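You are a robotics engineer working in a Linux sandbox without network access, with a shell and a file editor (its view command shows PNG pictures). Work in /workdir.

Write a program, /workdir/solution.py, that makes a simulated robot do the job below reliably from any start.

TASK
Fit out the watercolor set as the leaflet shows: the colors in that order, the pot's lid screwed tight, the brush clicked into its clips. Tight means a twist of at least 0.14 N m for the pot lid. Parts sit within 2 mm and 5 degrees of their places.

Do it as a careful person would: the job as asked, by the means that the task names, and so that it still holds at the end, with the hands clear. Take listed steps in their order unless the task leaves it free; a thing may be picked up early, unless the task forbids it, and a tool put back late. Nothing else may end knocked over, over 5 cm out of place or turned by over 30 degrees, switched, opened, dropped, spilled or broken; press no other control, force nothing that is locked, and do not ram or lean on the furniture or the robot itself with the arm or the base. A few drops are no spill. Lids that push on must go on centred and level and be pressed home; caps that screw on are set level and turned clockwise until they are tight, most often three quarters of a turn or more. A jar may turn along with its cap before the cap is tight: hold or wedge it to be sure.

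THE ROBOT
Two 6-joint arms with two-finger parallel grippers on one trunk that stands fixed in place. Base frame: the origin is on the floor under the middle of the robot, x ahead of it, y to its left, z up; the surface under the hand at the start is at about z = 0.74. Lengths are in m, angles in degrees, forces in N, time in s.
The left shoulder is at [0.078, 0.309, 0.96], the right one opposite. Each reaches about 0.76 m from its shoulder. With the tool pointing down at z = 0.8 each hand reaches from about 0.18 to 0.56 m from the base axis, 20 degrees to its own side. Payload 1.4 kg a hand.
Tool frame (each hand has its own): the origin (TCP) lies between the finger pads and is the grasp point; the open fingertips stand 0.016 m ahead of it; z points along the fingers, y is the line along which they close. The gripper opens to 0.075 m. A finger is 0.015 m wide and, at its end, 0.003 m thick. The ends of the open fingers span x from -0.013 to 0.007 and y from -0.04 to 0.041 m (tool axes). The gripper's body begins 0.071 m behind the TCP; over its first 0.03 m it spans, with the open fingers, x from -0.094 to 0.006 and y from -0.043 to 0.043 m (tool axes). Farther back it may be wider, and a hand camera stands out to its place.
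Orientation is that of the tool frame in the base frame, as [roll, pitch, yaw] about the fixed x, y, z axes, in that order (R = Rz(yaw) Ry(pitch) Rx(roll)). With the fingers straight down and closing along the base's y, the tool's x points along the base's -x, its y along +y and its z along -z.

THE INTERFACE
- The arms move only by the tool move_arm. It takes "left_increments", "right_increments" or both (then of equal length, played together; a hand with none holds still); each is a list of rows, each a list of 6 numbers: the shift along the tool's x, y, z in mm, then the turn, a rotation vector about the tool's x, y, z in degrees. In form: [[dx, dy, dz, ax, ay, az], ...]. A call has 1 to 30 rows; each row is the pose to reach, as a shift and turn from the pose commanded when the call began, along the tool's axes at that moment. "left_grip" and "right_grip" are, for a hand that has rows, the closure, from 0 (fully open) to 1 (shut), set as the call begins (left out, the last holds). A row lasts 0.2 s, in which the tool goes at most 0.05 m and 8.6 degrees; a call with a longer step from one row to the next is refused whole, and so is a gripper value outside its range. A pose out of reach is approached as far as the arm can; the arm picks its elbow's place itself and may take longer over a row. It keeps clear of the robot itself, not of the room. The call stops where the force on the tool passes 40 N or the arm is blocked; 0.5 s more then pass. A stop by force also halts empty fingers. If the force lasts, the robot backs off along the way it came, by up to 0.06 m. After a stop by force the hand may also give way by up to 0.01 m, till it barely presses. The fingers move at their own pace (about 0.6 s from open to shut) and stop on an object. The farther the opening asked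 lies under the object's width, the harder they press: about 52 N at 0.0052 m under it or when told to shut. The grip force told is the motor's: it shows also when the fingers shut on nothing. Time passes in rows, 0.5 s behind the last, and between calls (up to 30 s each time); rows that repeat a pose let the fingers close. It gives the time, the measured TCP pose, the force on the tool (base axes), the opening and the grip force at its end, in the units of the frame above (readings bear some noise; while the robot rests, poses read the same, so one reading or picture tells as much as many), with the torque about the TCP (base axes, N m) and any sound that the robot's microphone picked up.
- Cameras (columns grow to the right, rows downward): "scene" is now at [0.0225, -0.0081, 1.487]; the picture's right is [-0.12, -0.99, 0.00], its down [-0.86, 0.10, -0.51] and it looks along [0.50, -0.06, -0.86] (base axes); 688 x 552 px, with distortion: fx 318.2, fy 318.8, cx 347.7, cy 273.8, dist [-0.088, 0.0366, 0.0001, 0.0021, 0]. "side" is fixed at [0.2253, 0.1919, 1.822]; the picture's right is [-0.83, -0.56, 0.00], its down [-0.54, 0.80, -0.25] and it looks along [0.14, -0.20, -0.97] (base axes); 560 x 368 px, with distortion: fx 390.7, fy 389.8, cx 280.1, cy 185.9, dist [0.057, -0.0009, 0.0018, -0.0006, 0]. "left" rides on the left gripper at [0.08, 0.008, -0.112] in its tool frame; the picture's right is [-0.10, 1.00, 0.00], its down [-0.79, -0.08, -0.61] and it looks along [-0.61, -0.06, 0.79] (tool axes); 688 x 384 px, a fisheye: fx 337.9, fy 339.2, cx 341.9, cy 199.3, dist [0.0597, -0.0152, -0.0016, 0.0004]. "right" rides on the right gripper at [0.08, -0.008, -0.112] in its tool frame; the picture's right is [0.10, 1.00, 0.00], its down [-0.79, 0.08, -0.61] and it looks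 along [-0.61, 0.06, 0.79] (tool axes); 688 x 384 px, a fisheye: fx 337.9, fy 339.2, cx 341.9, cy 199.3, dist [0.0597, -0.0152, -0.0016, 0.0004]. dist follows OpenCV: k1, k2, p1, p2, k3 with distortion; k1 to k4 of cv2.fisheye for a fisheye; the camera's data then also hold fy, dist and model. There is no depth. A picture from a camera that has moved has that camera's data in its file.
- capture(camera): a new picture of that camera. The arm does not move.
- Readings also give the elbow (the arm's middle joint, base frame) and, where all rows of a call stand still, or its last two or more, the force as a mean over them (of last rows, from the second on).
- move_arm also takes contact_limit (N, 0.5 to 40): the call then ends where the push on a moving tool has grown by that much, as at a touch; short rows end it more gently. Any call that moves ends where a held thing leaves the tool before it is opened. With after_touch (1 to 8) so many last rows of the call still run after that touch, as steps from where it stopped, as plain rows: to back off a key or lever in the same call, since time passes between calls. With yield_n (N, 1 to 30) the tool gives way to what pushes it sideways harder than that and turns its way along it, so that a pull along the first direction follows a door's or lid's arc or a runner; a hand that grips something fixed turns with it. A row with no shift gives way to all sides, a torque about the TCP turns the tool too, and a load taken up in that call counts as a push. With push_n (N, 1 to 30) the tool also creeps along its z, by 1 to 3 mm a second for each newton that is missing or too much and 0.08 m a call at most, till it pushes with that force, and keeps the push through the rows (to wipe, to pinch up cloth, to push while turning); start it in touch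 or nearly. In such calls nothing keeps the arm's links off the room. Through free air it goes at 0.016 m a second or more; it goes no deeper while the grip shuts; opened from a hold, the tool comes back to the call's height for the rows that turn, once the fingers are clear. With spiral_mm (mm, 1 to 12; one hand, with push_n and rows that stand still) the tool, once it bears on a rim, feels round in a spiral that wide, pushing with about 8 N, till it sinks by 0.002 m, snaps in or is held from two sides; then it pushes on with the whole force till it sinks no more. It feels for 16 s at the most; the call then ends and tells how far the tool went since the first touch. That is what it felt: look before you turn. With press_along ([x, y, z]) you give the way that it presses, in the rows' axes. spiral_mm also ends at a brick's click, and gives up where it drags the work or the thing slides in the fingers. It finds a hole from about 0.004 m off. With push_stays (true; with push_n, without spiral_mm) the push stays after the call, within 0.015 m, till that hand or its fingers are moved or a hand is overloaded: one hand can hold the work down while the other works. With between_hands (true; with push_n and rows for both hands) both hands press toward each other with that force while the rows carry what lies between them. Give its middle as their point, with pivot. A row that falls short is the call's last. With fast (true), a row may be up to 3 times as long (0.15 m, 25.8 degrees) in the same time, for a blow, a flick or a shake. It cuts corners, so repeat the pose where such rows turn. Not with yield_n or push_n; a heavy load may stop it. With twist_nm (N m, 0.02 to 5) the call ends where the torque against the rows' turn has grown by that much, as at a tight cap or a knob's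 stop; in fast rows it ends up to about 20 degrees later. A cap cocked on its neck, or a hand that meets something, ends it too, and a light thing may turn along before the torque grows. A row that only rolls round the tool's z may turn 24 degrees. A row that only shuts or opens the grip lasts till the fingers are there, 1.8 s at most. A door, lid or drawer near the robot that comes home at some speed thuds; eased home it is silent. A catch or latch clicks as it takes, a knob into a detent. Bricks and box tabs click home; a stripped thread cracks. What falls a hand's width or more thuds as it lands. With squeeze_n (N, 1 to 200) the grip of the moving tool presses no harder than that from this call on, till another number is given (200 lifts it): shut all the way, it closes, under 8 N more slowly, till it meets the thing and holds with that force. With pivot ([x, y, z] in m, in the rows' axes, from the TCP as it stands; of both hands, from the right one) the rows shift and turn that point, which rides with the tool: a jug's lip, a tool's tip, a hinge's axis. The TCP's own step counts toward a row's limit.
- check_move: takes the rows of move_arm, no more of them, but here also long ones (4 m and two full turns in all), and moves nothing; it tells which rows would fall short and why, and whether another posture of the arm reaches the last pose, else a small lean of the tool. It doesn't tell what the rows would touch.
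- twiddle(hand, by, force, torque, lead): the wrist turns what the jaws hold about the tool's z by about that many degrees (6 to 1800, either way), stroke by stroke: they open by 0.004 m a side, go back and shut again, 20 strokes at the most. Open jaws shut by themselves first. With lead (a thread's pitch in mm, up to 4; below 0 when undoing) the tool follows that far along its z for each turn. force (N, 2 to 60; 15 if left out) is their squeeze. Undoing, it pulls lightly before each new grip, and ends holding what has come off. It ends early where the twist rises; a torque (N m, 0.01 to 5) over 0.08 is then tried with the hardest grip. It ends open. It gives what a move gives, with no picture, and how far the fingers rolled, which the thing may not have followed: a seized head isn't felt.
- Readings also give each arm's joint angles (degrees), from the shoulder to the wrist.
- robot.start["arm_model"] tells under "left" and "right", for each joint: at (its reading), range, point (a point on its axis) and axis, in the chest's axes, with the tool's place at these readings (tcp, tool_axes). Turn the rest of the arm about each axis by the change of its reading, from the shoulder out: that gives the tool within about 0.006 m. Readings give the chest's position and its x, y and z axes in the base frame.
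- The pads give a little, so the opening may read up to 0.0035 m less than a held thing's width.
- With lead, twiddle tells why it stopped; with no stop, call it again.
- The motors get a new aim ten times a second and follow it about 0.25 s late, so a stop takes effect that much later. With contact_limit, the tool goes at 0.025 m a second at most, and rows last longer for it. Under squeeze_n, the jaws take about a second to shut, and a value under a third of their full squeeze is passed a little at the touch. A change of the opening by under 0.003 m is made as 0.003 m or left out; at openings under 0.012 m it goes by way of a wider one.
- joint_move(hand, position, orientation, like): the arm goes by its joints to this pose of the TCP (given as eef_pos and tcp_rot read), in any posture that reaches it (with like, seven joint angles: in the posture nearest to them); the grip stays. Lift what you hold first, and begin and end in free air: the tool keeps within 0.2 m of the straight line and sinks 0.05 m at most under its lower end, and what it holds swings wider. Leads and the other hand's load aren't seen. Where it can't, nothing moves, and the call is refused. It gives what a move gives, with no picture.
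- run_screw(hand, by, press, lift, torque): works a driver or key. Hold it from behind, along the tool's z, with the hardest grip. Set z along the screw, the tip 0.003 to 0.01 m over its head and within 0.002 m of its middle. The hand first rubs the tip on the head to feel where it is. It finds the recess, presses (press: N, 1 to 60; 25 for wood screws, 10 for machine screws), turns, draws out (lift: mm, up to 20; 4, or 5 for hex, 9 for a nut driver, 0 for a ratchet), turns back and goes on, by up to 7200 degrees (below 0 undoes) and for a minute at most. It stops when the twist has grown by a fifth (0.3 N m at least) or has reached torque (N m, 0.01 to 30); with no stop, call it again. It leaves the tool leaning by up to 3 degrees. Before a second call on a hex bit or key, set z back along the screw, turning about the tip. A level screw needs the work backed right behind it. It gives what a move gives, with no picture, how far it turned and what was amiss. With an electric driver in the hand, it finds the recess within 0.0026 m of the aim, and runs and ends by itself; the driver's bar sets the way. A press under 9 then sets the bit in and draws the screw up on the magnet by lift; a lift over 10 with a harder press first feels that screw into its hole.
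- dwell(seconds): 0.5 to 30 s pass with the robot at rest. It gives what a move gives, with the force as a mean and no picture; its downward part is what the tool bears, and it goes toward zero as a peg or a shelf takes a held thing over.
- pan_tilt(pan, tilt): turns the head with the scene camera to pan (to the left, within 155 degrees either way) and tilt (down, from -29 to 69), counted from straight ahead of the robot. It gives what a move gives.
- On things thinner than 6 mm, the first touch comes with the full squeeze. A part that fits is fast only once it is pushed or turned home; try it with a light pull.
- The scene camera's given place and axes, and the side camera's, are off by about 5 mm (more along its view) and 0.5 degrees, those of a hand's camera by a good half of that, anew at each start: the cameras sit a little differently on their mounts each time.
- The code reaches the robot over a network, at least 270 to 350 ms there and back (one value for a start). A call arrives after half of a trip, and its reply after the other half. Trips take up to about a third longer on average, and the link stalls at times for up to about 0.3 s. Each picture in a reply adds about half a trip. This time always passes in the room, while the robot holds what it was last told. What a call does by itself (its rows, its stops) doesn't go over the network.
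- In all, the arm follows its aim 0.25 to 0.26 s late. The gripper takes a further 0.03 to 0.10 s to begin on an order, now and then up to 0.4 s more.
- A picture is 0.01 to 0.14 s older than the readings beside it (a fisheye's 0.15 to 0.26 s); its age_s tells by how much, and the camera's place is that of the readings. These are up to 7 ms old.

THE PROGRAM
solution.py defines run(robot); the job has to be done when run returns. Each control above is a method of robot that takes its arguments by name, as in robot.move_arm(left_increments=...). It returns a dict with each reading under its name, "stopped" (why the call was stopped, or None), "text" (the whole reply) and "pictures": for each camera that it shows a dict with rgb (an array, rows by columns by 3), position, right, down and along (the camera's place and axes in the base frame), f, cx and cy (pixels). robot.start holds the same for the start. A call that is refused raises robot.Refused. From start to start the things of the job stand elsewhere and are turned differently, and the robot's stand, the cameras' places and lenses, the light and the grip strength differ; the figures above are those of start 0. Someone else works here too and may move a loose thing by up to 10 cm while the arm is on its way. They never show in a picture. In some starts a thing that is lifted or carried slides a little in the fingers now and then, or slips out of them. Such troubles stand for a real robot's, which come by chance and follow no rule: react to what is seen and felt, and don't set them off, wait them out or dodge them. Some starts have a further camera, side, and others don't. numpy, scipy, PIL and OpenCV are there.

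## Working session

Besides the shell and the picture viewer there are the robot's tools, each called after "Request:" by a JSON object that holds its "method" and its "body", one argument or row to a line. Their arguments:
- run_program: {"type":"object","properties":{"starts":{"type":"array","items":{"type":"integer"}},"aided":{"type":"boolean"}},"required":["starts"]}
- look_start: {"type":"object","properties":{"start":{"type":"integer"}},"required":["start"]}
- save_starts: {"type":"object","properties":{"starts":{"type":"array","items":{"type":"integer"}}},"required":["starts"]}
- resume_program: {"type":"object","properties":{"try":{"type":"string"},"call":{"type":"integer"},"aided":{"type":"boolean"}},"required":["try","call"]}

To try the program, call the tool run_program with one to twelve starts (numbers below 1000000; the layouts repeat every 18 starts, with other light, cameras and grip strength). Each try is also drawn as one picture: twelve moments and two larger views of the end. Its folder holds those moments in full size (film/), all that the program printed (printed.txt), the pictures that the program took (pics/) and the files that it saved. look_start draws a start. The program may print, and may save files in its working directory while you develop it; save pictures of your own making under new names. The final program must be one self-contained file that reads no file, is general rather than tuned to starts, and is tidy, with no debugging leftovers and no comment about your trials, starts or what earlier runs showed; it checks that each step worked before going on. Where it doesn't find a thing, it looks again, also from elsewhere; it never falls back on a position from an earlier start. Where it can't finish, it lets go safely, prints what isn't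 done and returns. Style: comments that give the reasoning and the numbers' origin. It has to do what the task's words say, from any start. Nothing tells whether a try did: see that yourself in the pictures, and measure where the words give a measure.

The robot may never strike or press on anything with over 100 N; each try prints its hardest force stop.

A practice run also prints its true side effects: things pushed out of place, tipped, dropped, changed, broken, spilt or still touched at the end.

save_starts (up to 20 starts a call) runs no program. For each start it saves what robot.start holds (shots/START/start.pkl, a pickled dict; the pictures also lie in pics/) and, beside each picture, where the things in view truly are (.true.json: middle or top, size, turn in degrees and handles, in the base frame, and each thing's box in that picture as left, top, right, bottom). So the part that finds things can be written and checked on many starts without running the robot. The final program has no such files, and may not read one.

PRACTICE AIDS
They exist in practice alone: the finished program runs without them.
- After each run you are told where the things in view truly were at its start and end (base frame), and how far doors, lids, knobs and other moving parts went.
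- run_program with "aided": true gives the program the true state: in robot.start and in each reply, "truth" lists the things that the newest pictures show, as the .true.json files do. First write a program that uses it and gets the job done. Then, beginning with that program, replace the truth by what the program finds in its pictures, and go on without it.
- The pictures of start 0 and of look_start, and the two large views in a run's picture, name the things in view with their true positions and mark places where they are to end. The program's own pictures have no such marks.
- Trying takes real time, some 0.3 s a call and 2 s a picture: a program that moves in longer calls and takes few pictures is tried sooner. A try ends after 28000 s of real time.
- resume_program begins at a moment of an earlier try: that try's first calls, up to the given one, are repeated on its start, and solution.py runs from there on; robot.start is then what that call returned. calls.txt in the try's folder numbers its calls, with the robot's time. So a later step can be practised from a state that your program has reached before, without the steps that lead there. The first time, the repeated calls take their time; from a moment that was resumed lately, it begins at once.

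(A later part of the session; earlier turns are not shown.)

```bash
        self.block, self.block_lost = shift(T[0, 3], T[1, 3], TABLE) @ rz(heading(T[:3, 0])), False
        for part in self.parts:
            if part.seat is not None:
                part.T = self.block @ part.seat

    # -- finding

    def find_block(self):
        """Looks for the block with the head's camera. Returns the picture that shows it."""
        self.park()
        for pan, tilt in ((0, 58), (-15, 50), (15, 50), (0, 66)):
            self.robot.pan_tilt(pan=pan, tilt=tilt)
            scene = Picture(self.robot.capture(camera="scene")["pictures"]["scene"])
            fit = block_in_scene(scene)
            if fit is not None:
                self.block_is_at(fit.T)
                return scene
        raise Trouble("the block is nowhere to be seen")

    def calibrate(self, arm):
        """Looks at the block from postures as unlike as can be, to learn where the hand truly is.
        Returns the pictures, or None if they don't agree."""
        terrain = self.unexplored()
        poses, q = self.viewpoints(arm, self.block[:3, 3], terrain)
        chosen = [np.abs(q - np.median(q, 0)).sum(1).argmin()]
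        while len(chosen) < min(8, len(q)):
            chosen.append(np.linalg.norm((q[:, None] - q[chosen]) * (2, 2, 2, 2, 2, 1), axis=-1).min(1).argmax())
        sightings, pictures = [], []
        for i in chosen[:1] + sorted(chosen[1:], key=lambda i: q[i, 5]):
            self.travel(arm, poses[i], terrain, opening=0.075)
            first, picture = arm.picture is None, arm.look()
            if first:
                arm.lens = lens_from_fingers(arm.lens, [(picture, arm.opening)])
            fit = block_in_view(picture, self.block, 4 if sightings else 8)
            if fit.support > 0.55 and fit.seen > 100:
                seen = inv(picture.T) @ fit.T
                sightings.append((arm.q, arm.way, self.block @ inv(seen), adjoint(seen) @ fit.spread @ adjoint(seen).T))
                left_over = arm.calibrate(sightings)
                picture.T = sightings[-1][2]
                pictures.append(picture)
        note("calibrated", arm.name, len(sightings), left_over if sightings else "")
        return pictures if len(sightings) >= 5 and np.sort(left_over)[-2] < 2.5 else None

    def explore(self):
        """Calibrates each arm and looks over its side of the table. Then finds the boards and the parts."""
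        for arm in self.arms:
            arm.restart(arm.joints_for(self.rest_pose(arm)))
        self.fixed = furnishings(self.find_block())
        pictures = []
        for arm in self.arms:
            own = self.calibrate(arm)
            if own is None:
                self.find_block()
                own = self.calibrate(arm)
            if own is None:
                raise Trouble("the %s hand's camera doesn't show the block" % arm.name)
            own += self.survey_side(arm, pictures + own)
            arm.green[:] = table_green(own)
            pictures += own
        plan = plan_view(pictures, TABLE + 8 * MM)
        self.top = table_top(plan) & (self.fixed.heights < TABLE + 0.01)
        for T, solids in boards_in(plan, self.top & (Terrain().add(self.block, BLOCK.solids).grown_by(8 * MM) < TABLE + MM)):
            self.fixed.add(T, solids)
        locate(self.parts, pictures, self.terrain(), self.top)

    def find(self, part):
        """Looks for a lost part: round where it was and where it has been carried, then all over the table."""
        if part.trail:
            spots = self.table_spots()
            spots = spots[np.linalg.norm((spots[:, None] - part.trail[-1:])[..., :2], axis=-1).min(1) < 0.13]
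            arm = min(self.arms, key=lambda arm: np.linalg.norm(part.trail[-1] - arm.kin.foot) - 0.1 * (arm is self.busy))
            locate(self.parts, self.survey(arm, spots, 4), self.terrain(), self.top)
        if part.T is None:
            pictures = []
            for arm in sorted(self.arms, key=lambda arm: arm is not self.busy):
                pictures += self.survey_side(arm, pictures)
            for other in self.parts:
                other.T = None if other.seat is None else other.T
            locate(self.parts, pictures, self.terrain(), self.top)
        if part.T is None:
            part.trail = []
            raise Trouble("the %s is nowhere to be seen" % part.name)
E
python - <<'E'
def sub(f,a,b,n=1):
    s=open(f).read(); assert s.count(a)>=1,(f,a); open(f,'w').write(s.replace(a,b) if n==0 else s.replace(a,b,n))
f='/workdir/src/p7_terrain.py'
sub(f,'''that height over everything on the way. None if there is none."""''','''that height over everything on the way."""''')
sub(f,'''            return np.vstack([up[1:], across[4:-1:5], down])
    return None''','''            return np.vstack([up[1:], across[4:-1:5], down])
    raise Trouble("the %s arm has no way there" % arm.name)''')
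# a part remembers one spot only
f='/workdir/src/p4b_parts.py'
sub(f,"        self.trail = []             # where it was last seen, and the way it has been carried since\n","        self.last_seen = None       # where it was when it was last seen or held\n")
sub(f,"self.trail = [self.centre]","self.last_seen = self.centre")
f='/workdir/src/p8_bench.py'
sub(f,'''round where it was and where it has been carried, then''','''round where it was last, then''')
sub(f,'''        if part.trail:
            spots = self.table_spots()
            spots = spots[np.linalg.norm((spots[:, None] - part.trail[-1:])[..., :2], axis=-1).min(1) < 0.13]
            arm = min(self.arms, key=lambda arm: np.linalg.norm(part.trail[-1] - arm.kin.foot) - 0.1 * (arm is self.busy))
''','''        if part.last_seen is not None:
            spots = self.table_spots()
            spots = spots[np.linalg.norm((spots - part.last_seen)[:, :2], axis=1) < 0.13]
            arm = min(self.arms, key=lambda arm: np.linalg.norm(part.last_seen - arm.kin.foot) - 0.1 * (arm is self.busy))
''')
sub(f,"            part.trail = []\n","            part.last_seen = None\n")
E
cat > src/p9_hands.py <<'E'
# ----------------------------------------------------------------------------
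# Handling the parts
# ----------------------------------------------------------------------------

class Hands(Bench):
    def __init__(self, robot):
        super().__init__(robot)
        self.load = None            # the Transfer whose part is in the fingers

    def inspect(self, part, arm, hand, opening):
        """Brings the hand to a pose over the part, and returns the part's pose as it shows from there and
        from beside. If it isn't about where it was thought to be, the caller's plan is void."""
        terrain, pictures = self.terrain(), []
        for view in (self.beside(arm, hand, part, opening, terrain), hand):
            self.travel(arm, view, terrain, opening=opening)
            pictures.append(arm.look())
        ground, screens = self.terrain(part), self.screens(part) + [(self.block, BLOCK.solids[0])]
        fit = part.refine(part.T[None], pictures, screens=screens)
        if fit.merit < 0.55:
            fit = max(fit, part.search(part.centre, pictures, ground, screens=screens), key=lambda f: f.merit)
        T = part.squared(part.spun_like(fit.T, part.T))
        moved = to_twist(shift(-part.middle) @ inv(part.T) @ T @ shift(part.middle))
        note("inspect", part.name, "merit %.2f %.2f" % (fit.merit, fit.last_merit), moved / sigmas(1, 1),
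             "foot %.1f" % (apply(T, part.corners)[:, 2].min() / MM))
        show("aside", pictures[0], (part.shape, fit.T, screens))
        show("over", pictures[1], (part.shape, fit.T, screens))
        if min(fit.merit, fit.last_merit) < 0.42:
            part.T = part.seat = None
            raise Trouble("the %s isn't where it was" % part.name)
        part.lies(T, ground)
        if np.linalg.norm(moved[:3]) > 10 * MM or np.linalg.norm(moved[3:]) > rad(12):
            raise Trouble("the %s lies otherwise than was thought" % part.name)
        return T

    def in_hand(self, move):
        """Looks how the part sits in the fingers: the pads hold it square, but it may slide and swing
        between them. Returns the picture and whether the part shows in it."""
        part, arm = move.part, move.arm
        picture = arm.look()
        x, z, swing = grid(np.arange(-6, 6.1, 1.5) * MM, np.arange(-6, 6.1, 1.5) * MM, np.arange(-12, 13, 3)).T
        poses = arm.hand @ shifts(np.c_[x, 0 * x, z]) @ about((0, 0, 0.012), ry(swing)) @ move.held
        best = np.argmax(part.score(poses, [picture]) - 0.01 * ((x * x + z * z) / (3 * MM) ** 2 + (swing / 6) ** 2))
        to_hand = adjoint(move.held)
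        prior = (arm.hand @ move.held, to_hand.T @ np.diag(sigmas((2, 0.4, 2), (0.8, 4, 0.8)) ** -2.0) @ to_hand)
        fit = part.fit(poses[best], [picture], prior, radii=(4, 3, 2, 2), wobble=STEADY)
        note("in hand %.2f %.2f" % (fit.merit, fit.support), to_twist(inv(arm.hand) @ fit.T @ inv(move.held)) / sigmas(1, 1))
        show("held", picture, (part.shape, fit.T))
        if fit.merit > 0.35:
            move.held = part.spun_like(inv(arm.hand) @ fit.T, move.held)
        return picture, fit.merit > 0.35

    def take(self, move):
        """Picks a part up, and grips it anew if the fingers have come too deep or not deep enough."""
        part, arm, grasp = move.part, move.arm, move.grasp
        spin, way = inv(part.T) @ move.start, approach(move.start @ grasp.hand)
        over = shift(way * (grasp.bite + 0.022))
        hand = self.inspect(part, arm, over @ move.start @ grasp.hand, grasp.wide) @ spin @ grasp.hand
        for _ in range(3):
            arm.settle(hand, way, min(2.5 * MM, (grasp.wide - grasp.width) / 3), 1.5 * MM)
            arm.grip(0.0, squeeze_n=part.squeeze)
            note("closed %.1f of %.0f" % (arm.opening / MM, grasp.width / MM), to_twist(inv(hand) @ arm.hand) / sigmas(1, 1))
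            if abs(arm.opening - grasp.width + MM) > 3.5 * MM:
                break
            # The pads square the part up and centre it; only its place between them is as the hand came to it.
            move.held = from_twist(to_twist(inv(arm.hand) @ hand) * (1, 0, 1, 0, 1, 0)) @ inv(grasp.hand)
            if not self.in_hand(move)[1]:
                break
            hand = arm.hand @ move.held @ grasp.hand
            miss = apply(arm.hand, (0, 0, 0.012)) - apply(hand, (0, 0, 0.012))
            note("bite off %.1f" % (-miss @ way / MM), miss / MM)
            if abs(miss @ way) < max(2.5 * MM, grasp.bite / 4) and np.linalg.norm(miss) < 6 * MM:
                self.load, part.T = move, None
                arm.glide(shift(way * 0.015) @ arm.hand, step=4 * MM)
                return
            arm.grip(grasp.wide)
        arm.grip(grasp.wide)
        arm.glide(over @ arm.hand)
        raise Trouble("the fingers don't get hold of the %s" % part.name)

    def carry(self, move, T):
        """Brings the held part to a pose. Returns a picture from there."""
        self.travel(move.arm, T @ inv(move.held), self.terrain(), apply(move.held, footprint(move.part)))
        picture, shown = self.in_hand(move)
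        if not shown or move.arm.opening < move.grasp.width - 5 * MM:
            raise Trouble("the %s doesn't sit in the fingers" % move.part.name)
        return picture

    def block_under(self, move, picture):
        """The block's pose in a picture with the held part before it."""
        T = move.arm.hand @ move.held
        return self.sight(picture, self.screens() + [(T, solid) for solid in move.part.shape.solids])

    def let_go(self, move):
        arm = move.arm
        move.part.lies(arm.hand @ move.held, self.terrain())
        arm.grip(move.grasp.loose)
        self.load = None
        arm.glide(shift(approach(arm.hand) * (move.grasp.bite + 0.022)) @ arm.hand, step=4 * MM)

    def lay(self, move):
        """Sets the held part down on the table, 4 mm deeper than that is thought to be."""
        self.carry(move, raised(move.end, 0.02))
        move.arm.glide(raised(move.end, -4 * MM) @ inv(move.held), step=3 * MM)
        self.let_go(move)

    def put_aside(self, move):
        """Sets the held part down on the nearest free spot that suits the grasp."""
        part, terrain = move.part, self.terrain()
        places = free_places(part, part.resting, terrain, self.top, 400)
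        costs = efforts([move.arm], part, [move.grasp], places, terrain, True)[0, 0]
        costs += 5 * np.linalg.norm((places - move.arm.hand)[:, None, :3, 3], axis=-1)
        costs += 5 * (np.abs(places[:, None, 2, 2] - part.resting[0, 2, 2]) > 0.5)
        if not np.isfinite(costs).any():
            raise Trouble("there is no room for the %s" % part.name)
        i, k = np.unravel_index(costs.argmin(), costs.shape)
        move.end = places[i] @ part.symmetries[k]
        self.travel(move.arm, raised(move.end, 0.02) @ inv(move.held), terrain, apply(move.held, footprint(part)))
        self.in_hand(move)
        move.arm.glide(raised(move.end, -4 * MM) @ inv(move.held), step=3 * MM)
        self.let_go(move)

    def drag(self, part):
        """Draws a part that no grasp reaches nearer, with the shut fingertips pressed on its top."""
        terrain = self.terrain(part)
        ways = [(pulling(arm, part, terrain, self.top), arm) for arm in self.arms]
        ways = [(*way, arm) for way, arm in ways if way is not None]
        if not ways:
            raise Trouble("the %s is out of reach" % part.name)
        _, hand, pull, arm = min(ways, key=lambda way: way[0])
        planned = part.centre
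        T = self.inspect(part, arm, raised(hand, 0.025), 0.0)
        hand = shift(apply(T, part.middle) - planned) @ hand
        note("drag", arm.name, pull / MM, np.degrees(arm.joints_for(hand)))
        arm.settle(raised(hand, 4 * MM), UP, 3 * MM, 3 * MM)
        arm.press([shift(share * pull) @ hand for share in (0, 0.02, 0.04)], 4)
        note("pressed", (arm.hand - hand)[:3, 3] / MM, arm.reply[arm.name + "_force"])
        arm.press([shift(share * pull) @ hand for share in np.linspace(0.05, 1, 8)], 4)
        note("pulled", (arm.hand - hand)[:3, 3] / MM, arm.reply[arm.name + "_force"])
        show("pulled", arm.look())
        arm.glide(raised(arm.hand, 0.03))
        part.lies(shift(pull) @ T, terrain)

    def recover(self):
        """Makes ready for a new attempt: the hands empty and clear, their aims and the block's place known."""
        arm, move = self.busy, self.load
        if move is not None and arm.opening < move.grasp.width - 5 * MM:
            move.part.last_seen, self.load = arm.hand[:3, 3], None
        if arm is not None and arm.astray:
            if self.load is None and arm.opening > 5 * MM:
                arm.send([arm.aim], arm.opening + 8 * MM)
            arm.glide(raised(arm.hand, 0.035))
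            arm.restart(arm.q)
        if self.load is not None:
            self.put_aside(move)
        if self.block_lost:
            self.find_block()
            arm = min(self.arms, key=lambda arm: np.linalg.norm(self.block[:3, 3] - arm.kin.foot))
            poses, q = self.viewpoints(arm, self.block[:3, 3], self.unexplored())
            self.travel(arm, poses[np.abs(q - np.median(q, 0)).sum(1).argmin()], self.unexplored(), opening=0.075)
            self.block_is_at(self.sight(arm.look(), self.screens()))
E
cat > src/pA_fit.py <<'E'
# ----------------------------------------------------------------------------
# Fitting the parts in
# ----------------------------------------------------------------------------

def slanted(part, side, tilt, across, height):
    """A part's pose in its seat's frame with the corner on one side lowest, moved toward that side and
    lifted (mm). At full tilt (1) its far edges are 5 mm higher, which is the depth of the hollows."""
    half = part.corners[part.corners[:, 2] < MM, :2].max(0)
    side = unit(np.array(side)) if part.round else np.array(side)
    x, y = side * 2.5 * MM / half * tilt
    return shift(np.r_[side * across, height] * MM) @ about(np.r_[side * half, 0], from_twist(np.array([0, 0, 0, -y, x, 0])))


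class Fitter(Hands):
    # The low corner's way into a hollow: toward the hollow's corner, and over its floor (mm).
    SLOPE = ((-6, 13), (-4.5, 7), (-1, 1.5), (3, -0.5), (9, -1))

    def insert(self, move, seat):
        """Sets the held part into a hollow. That leaves under 1 mm a side and has no lead-in, and the arm
        can't be aimed so well. So the part comes corner first, slopes down toward the hollow's corner
        till the walls stop it, and is levelled there: that catches about 3 mm either way."""
        part, arm = move.part, move.arm
        spin = part.spun_like(np.eye(4), inv(self.block @ seat) @ move.end)
        # Cakes go in toward +x, so that a finger between two of them leans away from the last.
        sides = [(1, 1), (1, -1)] + [(-1, 1), (-1, -1)] * (move.grasp.loose > move.grasp.width + 3 * MM)
        choices = [(side, tilt) for tilt in (1, 0.7, 0.45, 0.2) for side in sides]
        terrain = self.terrain()
        costs = np.max([effort(arm, np.array([self.block @ seat @ slanted(part, side, tilt, *key) @ spin @ inv(move.held)
                                              for side, tilt in choices]), move.grasp.width, terrain, 8 * MM)
                        for key in ((-4.5, 7), (3, 0))], 0)
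        side, tilt = choices[np.argmin(np.minimum(costs, 99) + [12 * (1 - tilt) + 0.7 * (side[0] < 0) for side, tilt in choices])]
        note("insert", side, tilt, costs[:2 * len(sides)])
        for _ in range(3):
            picture = self.carry(move, self.block @ seat @ slanted(part, side, tilt, -6, 20) @ spin)
            S = self.block_under(move, picture) @ seat
            show("hover", picture, (BLOCK, S @ inv(seat), self.screens()))

            def hand(*key):
                return S @ slanted(part, side, *key) @ spin @ inv(move.held)

            arm.glide(*[hand(tilt, *key) for key in self.SLOPE], step=2.5 * MM)
            off = S[:3, :3].T @ (apply(arm.hand @ move.held, part.middle) - apply(hand(tilt, 0, 0) @ move.held, part.middle))
            note("corner", off * (*side, 1) / MM, arm.reply[arm.name + "_force"])
            show("corner", arm.look())
            if off[2] < 3.5 * MM and np.abs(off[:2]).max() < 4 * MM:
                arm.glide(hand(0, 6, -2), hand(0, 2, -3), step=2 * MM)
                note("level", to_twist(inv(S @ spin) @ arm.hand @ move.held) / sigmas(1, 1), arm.reply[arm.name + "_force"])
                return self.let_go(move)
            arm.glide(raised(arm.hand, 0.018), step=4 * MM)
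        raise Trouble("the %s doesn't go in" % part.name)

    def cap(self, move, seat):
        """Sets the lid level on the pot's neck. When centred it sinks 5.5 mm lower than on the rim."""
        part, arm = move.part, move.arm
        spin = part.spun_like(np.eye(4), inv(self.block @ seat) @ move.end)
        for _ in range(4):
            S = self.block_under(move, self.carry(move, self.block @ raised(seat, 0.026) @ spin)) @ seat
            hand = S @ spin @ inv(move.held)
            arm.settle(raised(hand, 10 * MM), UP, MM, 2 * MM)
            arm.glide(raised(hand, -3 * MM), step=2 * MM)
            note("capped", (arm.hand - hand)[:3, 3] / MM)
            if (arm.hand - hand)[2, 3] < 2.5 * MM:
                return self.let_go(move)
            arm.glide(raised(hand, 0.018), step=4 * MM)
        raise Trouble("the lid doesn't go on the pot")

    def clip(self, move, seat):
        """Lays the brush in its clips and presses it home. Nothing there sets it lengthwise, so it is laid
        in anew till the picture shows it within 0.7 mm of its place."""
        part, arm = move.part, move.arm
        spin = part.spun_like(np.eye(4), inv(self.block @ seat) @ move.end)
        S = self.block_under(move, self.carry(move, self.block @ raised(seat, 0.025) @ spin)) @ seat
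        for attempt in range(10):
            hand = S @ spin @ inv(move.held)
            arm.settle(raised(hand, 8 * MM), UP, MM, 2 * MM)
            arm.glide(raised(hand, -MM), step=2 * MM)
            picture, _ = self.in_hand(move)
            S = self.block_under(move, picture) @ seat
            fit = part.fit(arm.hand @ move.held, [picture], loosely(S @ spin, (1.5, 1.5, 10), (1.5, 1.5, 30)), wobble=STEADY)
            off = apply(inv(S) @ fit.T, part.middle) - part.middle
            note("in clips %.2f" % fit.merit, off / MM, (arm.hand - hand)[:3, 3] / MM)
            show("clips", picture, (BRUSH, fit.T), (BLOCK, S @ inv(seat), self.screens()))
            truth(self, part, seat)
            if np.linalg.norm(off[:2]) < 2.5 * MM and abs(off[2]) < (0.7 + 0.07 * attempt) * MM:
                break
            arm.glide(raised(arm.hand, 0.015), step=4 * MM)
        else:
            raise Trouble("the brush doesn't lie in its clips")
        hand = arm.hand
        for force in range(10, 36, 5):
            reply = arm.press([hand], force)
            note("press", force, reply[arm.name + "_force"], reply.get("heard"), (arm.hand - hand)[:3, 3] / MM)
            if any(sound in str(reply.get("heard")) for sound in ("snap", "click")):
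                self.clicked = True
                break
        arm.press([hand], 0)
        self.let_go(move)

    def judge(self, part, seat, pictures):
        """Notes where a part on the block is, from pictures whose cameras are set by the block in them."""
        S, screens = self.block @ seat, self.screens(part) + [(self.block, BLOCK.solids[0])]
        loose = sigmas((0.8, 0.8, 0.4), (0.3, 0.3, 1.5)) if part.shape is not BRUSH else sigmas((0.5, 0.5, 2), (0.5, 0.5, 30))
        options = dict(screens=screens, wobble=sigmas(0.3, 0.05))
        seated = part.fit(S, pictures, (S, np.diag(loose ** -2.0)), radii=(3, 2, 2), **options)
        free = part.refine(np.array([S, part.T]), pictures, **options)
        T = part.spun_like(free.T, S)
        rise = (apply(T, part.corners) - apply(S, part.corners))[:, 2].max()
        note("JUDGE", part.name, "seated %.2f/%.2f free %.2f/%.2f rise %.1f" % (seated.merit, seated.support, free.merit, free.support, rise / MM),
             to_twist(inv(S) @ T) / sigmas(1, 1), to_twist(inv(S) @ seated.T) / sigmas(1, 1))
        for k, picture in enumerate(pictures):
            show("judge%d" % k, picture, (part.shape, free.T, screens), (part.shape, S, screens))
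        truth(self, part, seat)
        away = np.linalg.norm(apply(T, part.middle) - apply(S, part.middle))
        if seated.merit > 0.42 and (rise < 2.6 * MM and away < 3 * MM or seated.support > 0.95 * free.support):
            part.T, part.seat, part.last_seen = seated.T, inv(self.block) @ seated.T, S[:3, 3]
        elif free.merit > 0.42:
            part.lies(T, self.terrain(part))
        else:
            part.T = part.seat = None

    def set_by_block(self, picture):
        seen = self.sight(picture, self.screens())
        picture.T = self.block @ inv(seen) @ picture.T
        return picture

    def check(self, part, seat, arm):
        """Looks from two sides whether the part that the arm has just left sits in its seat."""
        pictures = []
        for _ in range(2):
            terrain = self.terrain()
            self.travel(arm, self.beside(arm, arm.hand, part, arm.opening, terrain), terrain)
            pictures.append(self.set_by_block(arm.look()))
        self.judge(part, seat, pictures)

    # -- the lid

    def run_down(self, lid, force):
        """Turns the lid clockwise, stroke by stroke, by the 525 degrees of its thread and some to spare.
        It is pressed down meanwhile, for from 8 N on the pot stays put while the thread runs free."""
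        terrain = self.terrain(lid)
        costs = efforts(self.arms, lid, TURNING_GRASPS, lid.T[None], terrain, False)[:, :, 0]
        sweeps = (150, 120, 100, 80, 60, 40, 30)
        costs = np.array([np.max([np.roll(costs, -k, 2) for k in range(sweep // 10 + 1)], 0) + 300 / sweep for sweep in sweeps])
        if np.isinf(costs.min()):
            raise Trouble("no hand can turn the lid")
        s, a, g, k = np.unravel_index(costs.argmin(), costs.shape)
        sweep, arm, grasp, seat = sweeps[s], self.arms[a], TURNING_GRASPS[g], lid.seat
        arc = rz(10 * k + np.arange(sweep, -1, -5)) @ grasp.hand
        note("run down", arm.name, sweep, "lean %.0f" % angle_between(grasp.hand[:3, 2], -UP), costs.min())
        self.travel(arm, raised(lid.T @ arc[0], 0.034), self.terrain(), opening=grasp.wide)
        S = self.sight(arm.look(), self.screens()) @ seat
        for turned in range(0, 580, sweep):
            sunk = min(turned / 360 * PITCH, seat[2, 3] / MM - BLOCK_FLOOR - LID_DOWN)
            poses = raised(S, -sunk * MM) @ arc
            if turned:
                arm.swing(arm.joints_for(raised(poses[::-1], 0.018)))
            arm.settle(poses[0], UP, 3 * MM, 2.5 * MM)
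            arm.grip(0.0, squeeze_n=40)
            holding = abs(arm.opening - grasp.width + MM) < 3.5 * MM
            if holding:
                arm.press(poses[:1], force)
                reply = arm.press(poses, force)
                note("stroke", turned, arm.opening, reply[arm.name + "_force"], reply[arm.name + "_ft_torque"], to_twist(inv(poses[-1]) @ arm.hand) / sigmas(1, 1), reply.get("heard"))
                arm.press(poses[-1:], 0)
            arm.grip(grasp.wide)
            arm.glide(raised(arm.hand, 0.018))
            if not holding:
                raise Trouble("the fingers don't get hold of the lid")
        lid.T = self.block @ seat
        lid.T[2, 3] = TABLE + (BLOCK_FLOOR + LID_DOWN) * MM
        self.check(lid, inv(self.block) @ lid.T, arm)

    def meeting(self, move, other):
        """A pose of the held pot in mid-air, about level and with its foot toward the other arm, that
        leaves both arms the most room."""
        x, y, z, yaw, rise, spin = grid(np.arange(0.28, 0.5, 0.05), np.arange(-0.12, 0.13, 0.06), (0.91, 0.95),
                                        np.arange(50, 131, 10) * move.arm.side, (-10, 0, 10, 20), np.arange(0, 360, 20)).T
        poses = shifts(np.c_[x, y, z]) @ rz(yaw) @ ry(90 - rise) @ rz(spin)
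        room = move.arm.kin.room(move.arm.joints_for(poses @ inv(move.held)))
        for back in (0, 0.11):
            q = other.joints_for(poses @ shift(0, 0, -back))
            room = np.minimum(room, other.kin.room(q * (1, 1, 1, 1, 1, 0)))
        terrain = self.unexplored()
        rolled = np.vstack([apply(rz(roll), np.vstack(hand_points(0.075, other.side))[::3]) for roll in range(0, 360, 45)])
        for i in np.argsort(-np.minimum(room, 25) + 50 * z + 30 * np.abs(y))[:3000]:
            hands = ((poses[i] @ inv(move.held), np.vstack(hand_points(0.045, move.arm.side))), (poses[i], rolled),
                     (poses[i] @ shift(0, 0, -0.11), rolled))
            if room[i] > 6 and all(terrain.clearance(T, points, 0.02) > 0 and clear_of_robot(T, points) > 0.02 for T, points in hands):
                note("meeting", x[i], y[i], z[i], yaw[i], rise[i], spin[i], room[i])
                return poses[i]
        raise Trouble("the hands can't meet")

    def tighten(self, move):
        """The pot turns in its recess long before the lid is tight. So one hand holds the lid in mid-air,
        and the other takes the pot by its foot, along its axis, and turns it with the wrist's roll alone."""
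        jar, arm = move.part, next(arm for arm in self.arms if arm is not move.arm)
        self.carry(move, self.meeting(move, arm))
        T = move.arm.hand @ move.held
        terrain = self.terrain().add(move.arm.hand, [Solid(np.vstack(hand_points(0.075, move.arm.side)) * 1.1)])
        terrain.add(T, [drum((40, -20), (40, 50))])

        def foot(T, back):
            """The hand on the pot's axis with a bite of 22 mm, rolled to the beginning of a stroke."""
            hand = T @ shift(0, 0, 6 * MM - back)
            return hand @ turn(2, -rad(70) - arm.joints_for(hand)[5] * arm.kin.sign[5])

        arm.swing(route(arm, foot(T, 0.11), terrain), opening=0.075)
        try:
            for back in (0.065, 0.04):
                arm.glide(foot(T, back))
                picture = arm.look()
                fit = jar.refine(shifts(grid(*[(-0.01, 0, 0.01)] * 3)) @ T, [picture], wobble=STEADY)
                fit = jar.fit(jar.spun_like(fit.T, T), [picture], loosely(T, 5, 2), wobble=STEADY)
                note("foot %.2f" % fit.merit, fit.support, to_twist(inv(T) @ fit.T) / sigmas(1, 1))
                show("foot", picture, (JAR, fit.T))
                T = fit.T if fit.support > 0.4 else T
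            for _ in range(5):
                arm.glide(foot(T, 0))
                arm.grip(0.0, squeeze_n=200)
                note("foot closed", arm.opening, move.arm.opening)
                if abs(arm.opening - 0.037) > 4 * MM:
                    raise Trouble("the fingers don't get hold of the pot")
                if self.twist(arm):
                    self.tight = True
                    return
                arm.grip(0.06)
        finally:
            arm.grip(0.075)
            arm.glide(arm.hand @ shift(0, 0, -0.11))
            arm.swing(route(arm, self.rest_pose(arm), terrain))
            arm.restart(arm.q)
        raise Trouble("the lid doesn't get tight")

    TWIST = 0.3

    def twist(self, arm):
        """Rolls the wrist clockwise in small steps. Tells whether the twist has grown enough."""
        for _ in range(25):
            aim = arm.aim + rad([0, 0, 0, 0, 0, 6]) * arm.kin.sign
            reply = arm.send([aim, aim])
            torque = -np.array(reply[arm.name + "_ft_torque"]) @ arm.hand[:3, 2]
            note("twist %.1f lag %.2f torque %.3f" % (np.degrees(arm.q[5]), np.degrees(arm.aim - arm.q)[5], torque), reply.get("heard"), reply[arm.name + "_force"], arm.opening)
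            if torque > self.TWIST:
                return True
        return False
E
cat > src/pB_job.py <<'E'
# ----------------------------------------------------------------------------
# The job
# ----------------------------------------------------------------------------

class Job(Fitter):
    def __init__(self, robot):
        super().__init__(robot)
        self.racks = [make_rack(), make_rack()]
        self.rows = [[make_cake(*colour) for colour in row.items()] for row in (WARM, COOL)]
        self.pot, self.lid, self.jar, self.dish, self.brush = make_pot(), make_lid(), make_jar(), make_dish(), make_brush()
        self.parts = [*self.racks, *self.rows[0], *self.rows[1], self.pot, self.lid, self.dish, self.brush]
        self.tight = self.clicked = False

    def plan(self, part, goal):
        """The next transfer toward the goal: straight there if that is easy, else by way of a free spot."""
        terrain, stops, move = self.terrain(part), np.zeros((0, 4, 4)), None
        if np.isinf(efforts(self.arms, part, part.grasps, part.T[None], terrain, False).min()):
            return None
        for ways, count, easy in ((part.resting, 0, 5), (part.lying[0][0], 60, np.inf), (part.resting, 150, np.inf)):
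            stops = np.concatenate([stops, free_places(part, ways, terrain, self.top, count)]) if count else stops
            move = first_transfer(self.arms, part, part.grasps, stops, goal, terrain)
            if move is not None and move.cost < easy:
                break
        return move

    def attempt(self, step, done, count):
        """Repeats a step till it is done, making ready anew after any trouble."""
        for _ in range(count):
            if done():
                break
            try:
                self.recover()
                step()
            except Trouble as trouble:
                note("TROUBLE", trouble)
        return done()

    def install(self, part, seat, fit_in):
        """Gets a part into its seat (block's frame)."""
        def step():
            if part.T is None:
                self.find(part)
            move = self.plan(part, self.block @ seat)
            if move is None:
                return self.drag(part)
            note("PLAN", part.name, move.arm.name, "w %.0f lean %.0f %.0f cost %.1f" % (move.grasp.width / MM, angle_between((move.start @ move.grasp.hand)[:3, 2], -UP),
                 angle_between((move.end @ move.grasp.hand)[:3, 2], -UP), move.cost), "last" if move.last else move.end[:3, 3] / MM)
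            self.take(move)
            if move.last:
                fit_in(move, seat)
                self.check(part, seat, move.arm)
            else:
                self.lay(move)

        mark(self, part.name)
        return self.attempt(step, lambda: part.seat is not None, 12)

    def close_pot(self, seat):
        """Puts the lid on the pot in its seat and screws it tight."""
        pot, lid, jar = self.pot, self.lid, self.jar
        for force in (12, 16, 20):
            if jar in self.parts or not (self.install(pot, seat, self.insert)
                                         and self.install(lid, raised(pot.seat, LID_SET * MM), self.cap)):
                break
            mark(self, "run_down")
            self.attempt(lambda: self.run_down(lid, force), lambda: lid.seat is None or lid.seat[2, 3] < (BLOCK_FLOOR + LID_DOWN + 2) * MM, 2)
            if lid.seat is not None and lid.seat[2, 3] < (BLOCK_FLOOR + LID_DOWN + 2) * MM:
                self.parts = [jar if part is pot else part for part in self.parts if part is not lid]
                jar.T, jar.seat = pot.T, pot.seat

        def fit_in(move, seat):
            if not self.tight:
                self.tighten(move)
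            self.insert(move, seat)

        if jar in self.parts:
            jar.seat = jar.seat if self.tight else None
            self.install(jar, seat, fit_in)

    def fit_out(self):
        """The leaflet's steps: racks, warm cakes, cool cakes, pot, lid, dish, brush."""
        def hollow(centre):
            return shift(np.r_[centre, BLOCK_FLOOR] * MM)

        # Either rack fits either pocket; the nearer one goes first.
        if not any(rack.seat is not None or rack.T is None for rack in self.racks):
            self.racks.sort(key=lambda rack: np.linalg.norm(rack.centre - self.block[:3, 3]) * 0 + rack.centre[0])
        for rack, centre in zip(self.racks, POCKETS):
            self.install(rack, hollow(centre), self.insert)
        for rack, row in zip(self.racks, self.rows):
            for cake, x in zip(row, CELLS):
                if rack.seat is not None:
                    self.install(cake, rack.seat @ shift(x * MM, 0, RACK_FLOOR * MM), self.insert)
        self.close_pot(hollow(POT_RECESS))
        self.install(self.dish, hollow(DISH_RECESS), self.insert)
        self.install(self.brush, shift(np.array(BRUSH_PLACE) * MM) @ ry(-90), self.clip)


def run(robot):
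    job = Job(robot)
    job.explore()
    job.fit_out()
    job.recover()
    job.park()
E
rm src/p9_job.py
python - <<'E'
def sub(f,a,b,n=1):
    s=open(f).read(); assert s.count(a)>=1,(f,a); open(f,'w').write(s.replace(a,b) if n==0 else s.replace(a,b,n))
f='/workdir/src/p1_base.py'
sub(f,'''def show(*things):
    pass
''','''def show(*things):
    pass


def truth(*things):
    pass


def mark(*things):
    pass
''')
f='/workdir/src/p4b_parts.py'
sub(f,'''    def __init__(self, name, shape, paint, lying, grasps, spin_deg):
        self.name, self.shape, self.paint, self.lying = name, shape, np.vstack(paint), lying
        self.grasps, self.symmetries = grasps, rz(np.arange(0, 360, spin_deg))
''','''    def __init__(self, name, shape, paint, lying, grasps, spin_deg, squeeze=30):
        self.name, self.shape, self.paint, self.lying = name, shape, np.vstack(paint), lying
        self.grasps, self.symmetries, self.squeeze = grasps, rz(np.arange(0, 360, spin_deg)), squeeze
        self.resting = np.concatenate([poses for poses, _ in lying if np.abs(poses[0, 2, :3]).max() > 0.999])
''')
sub(f,'JAR_GRASPS, 10)','JAR_GRASPS, 10, 200)'); sub(f,'BRUSH_GRASPS, 10)','BRUSH_GRASPS, 10, 200)')
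E
python build.py; cd dev; python -c "import lib"
```

```text
2221 lines
```

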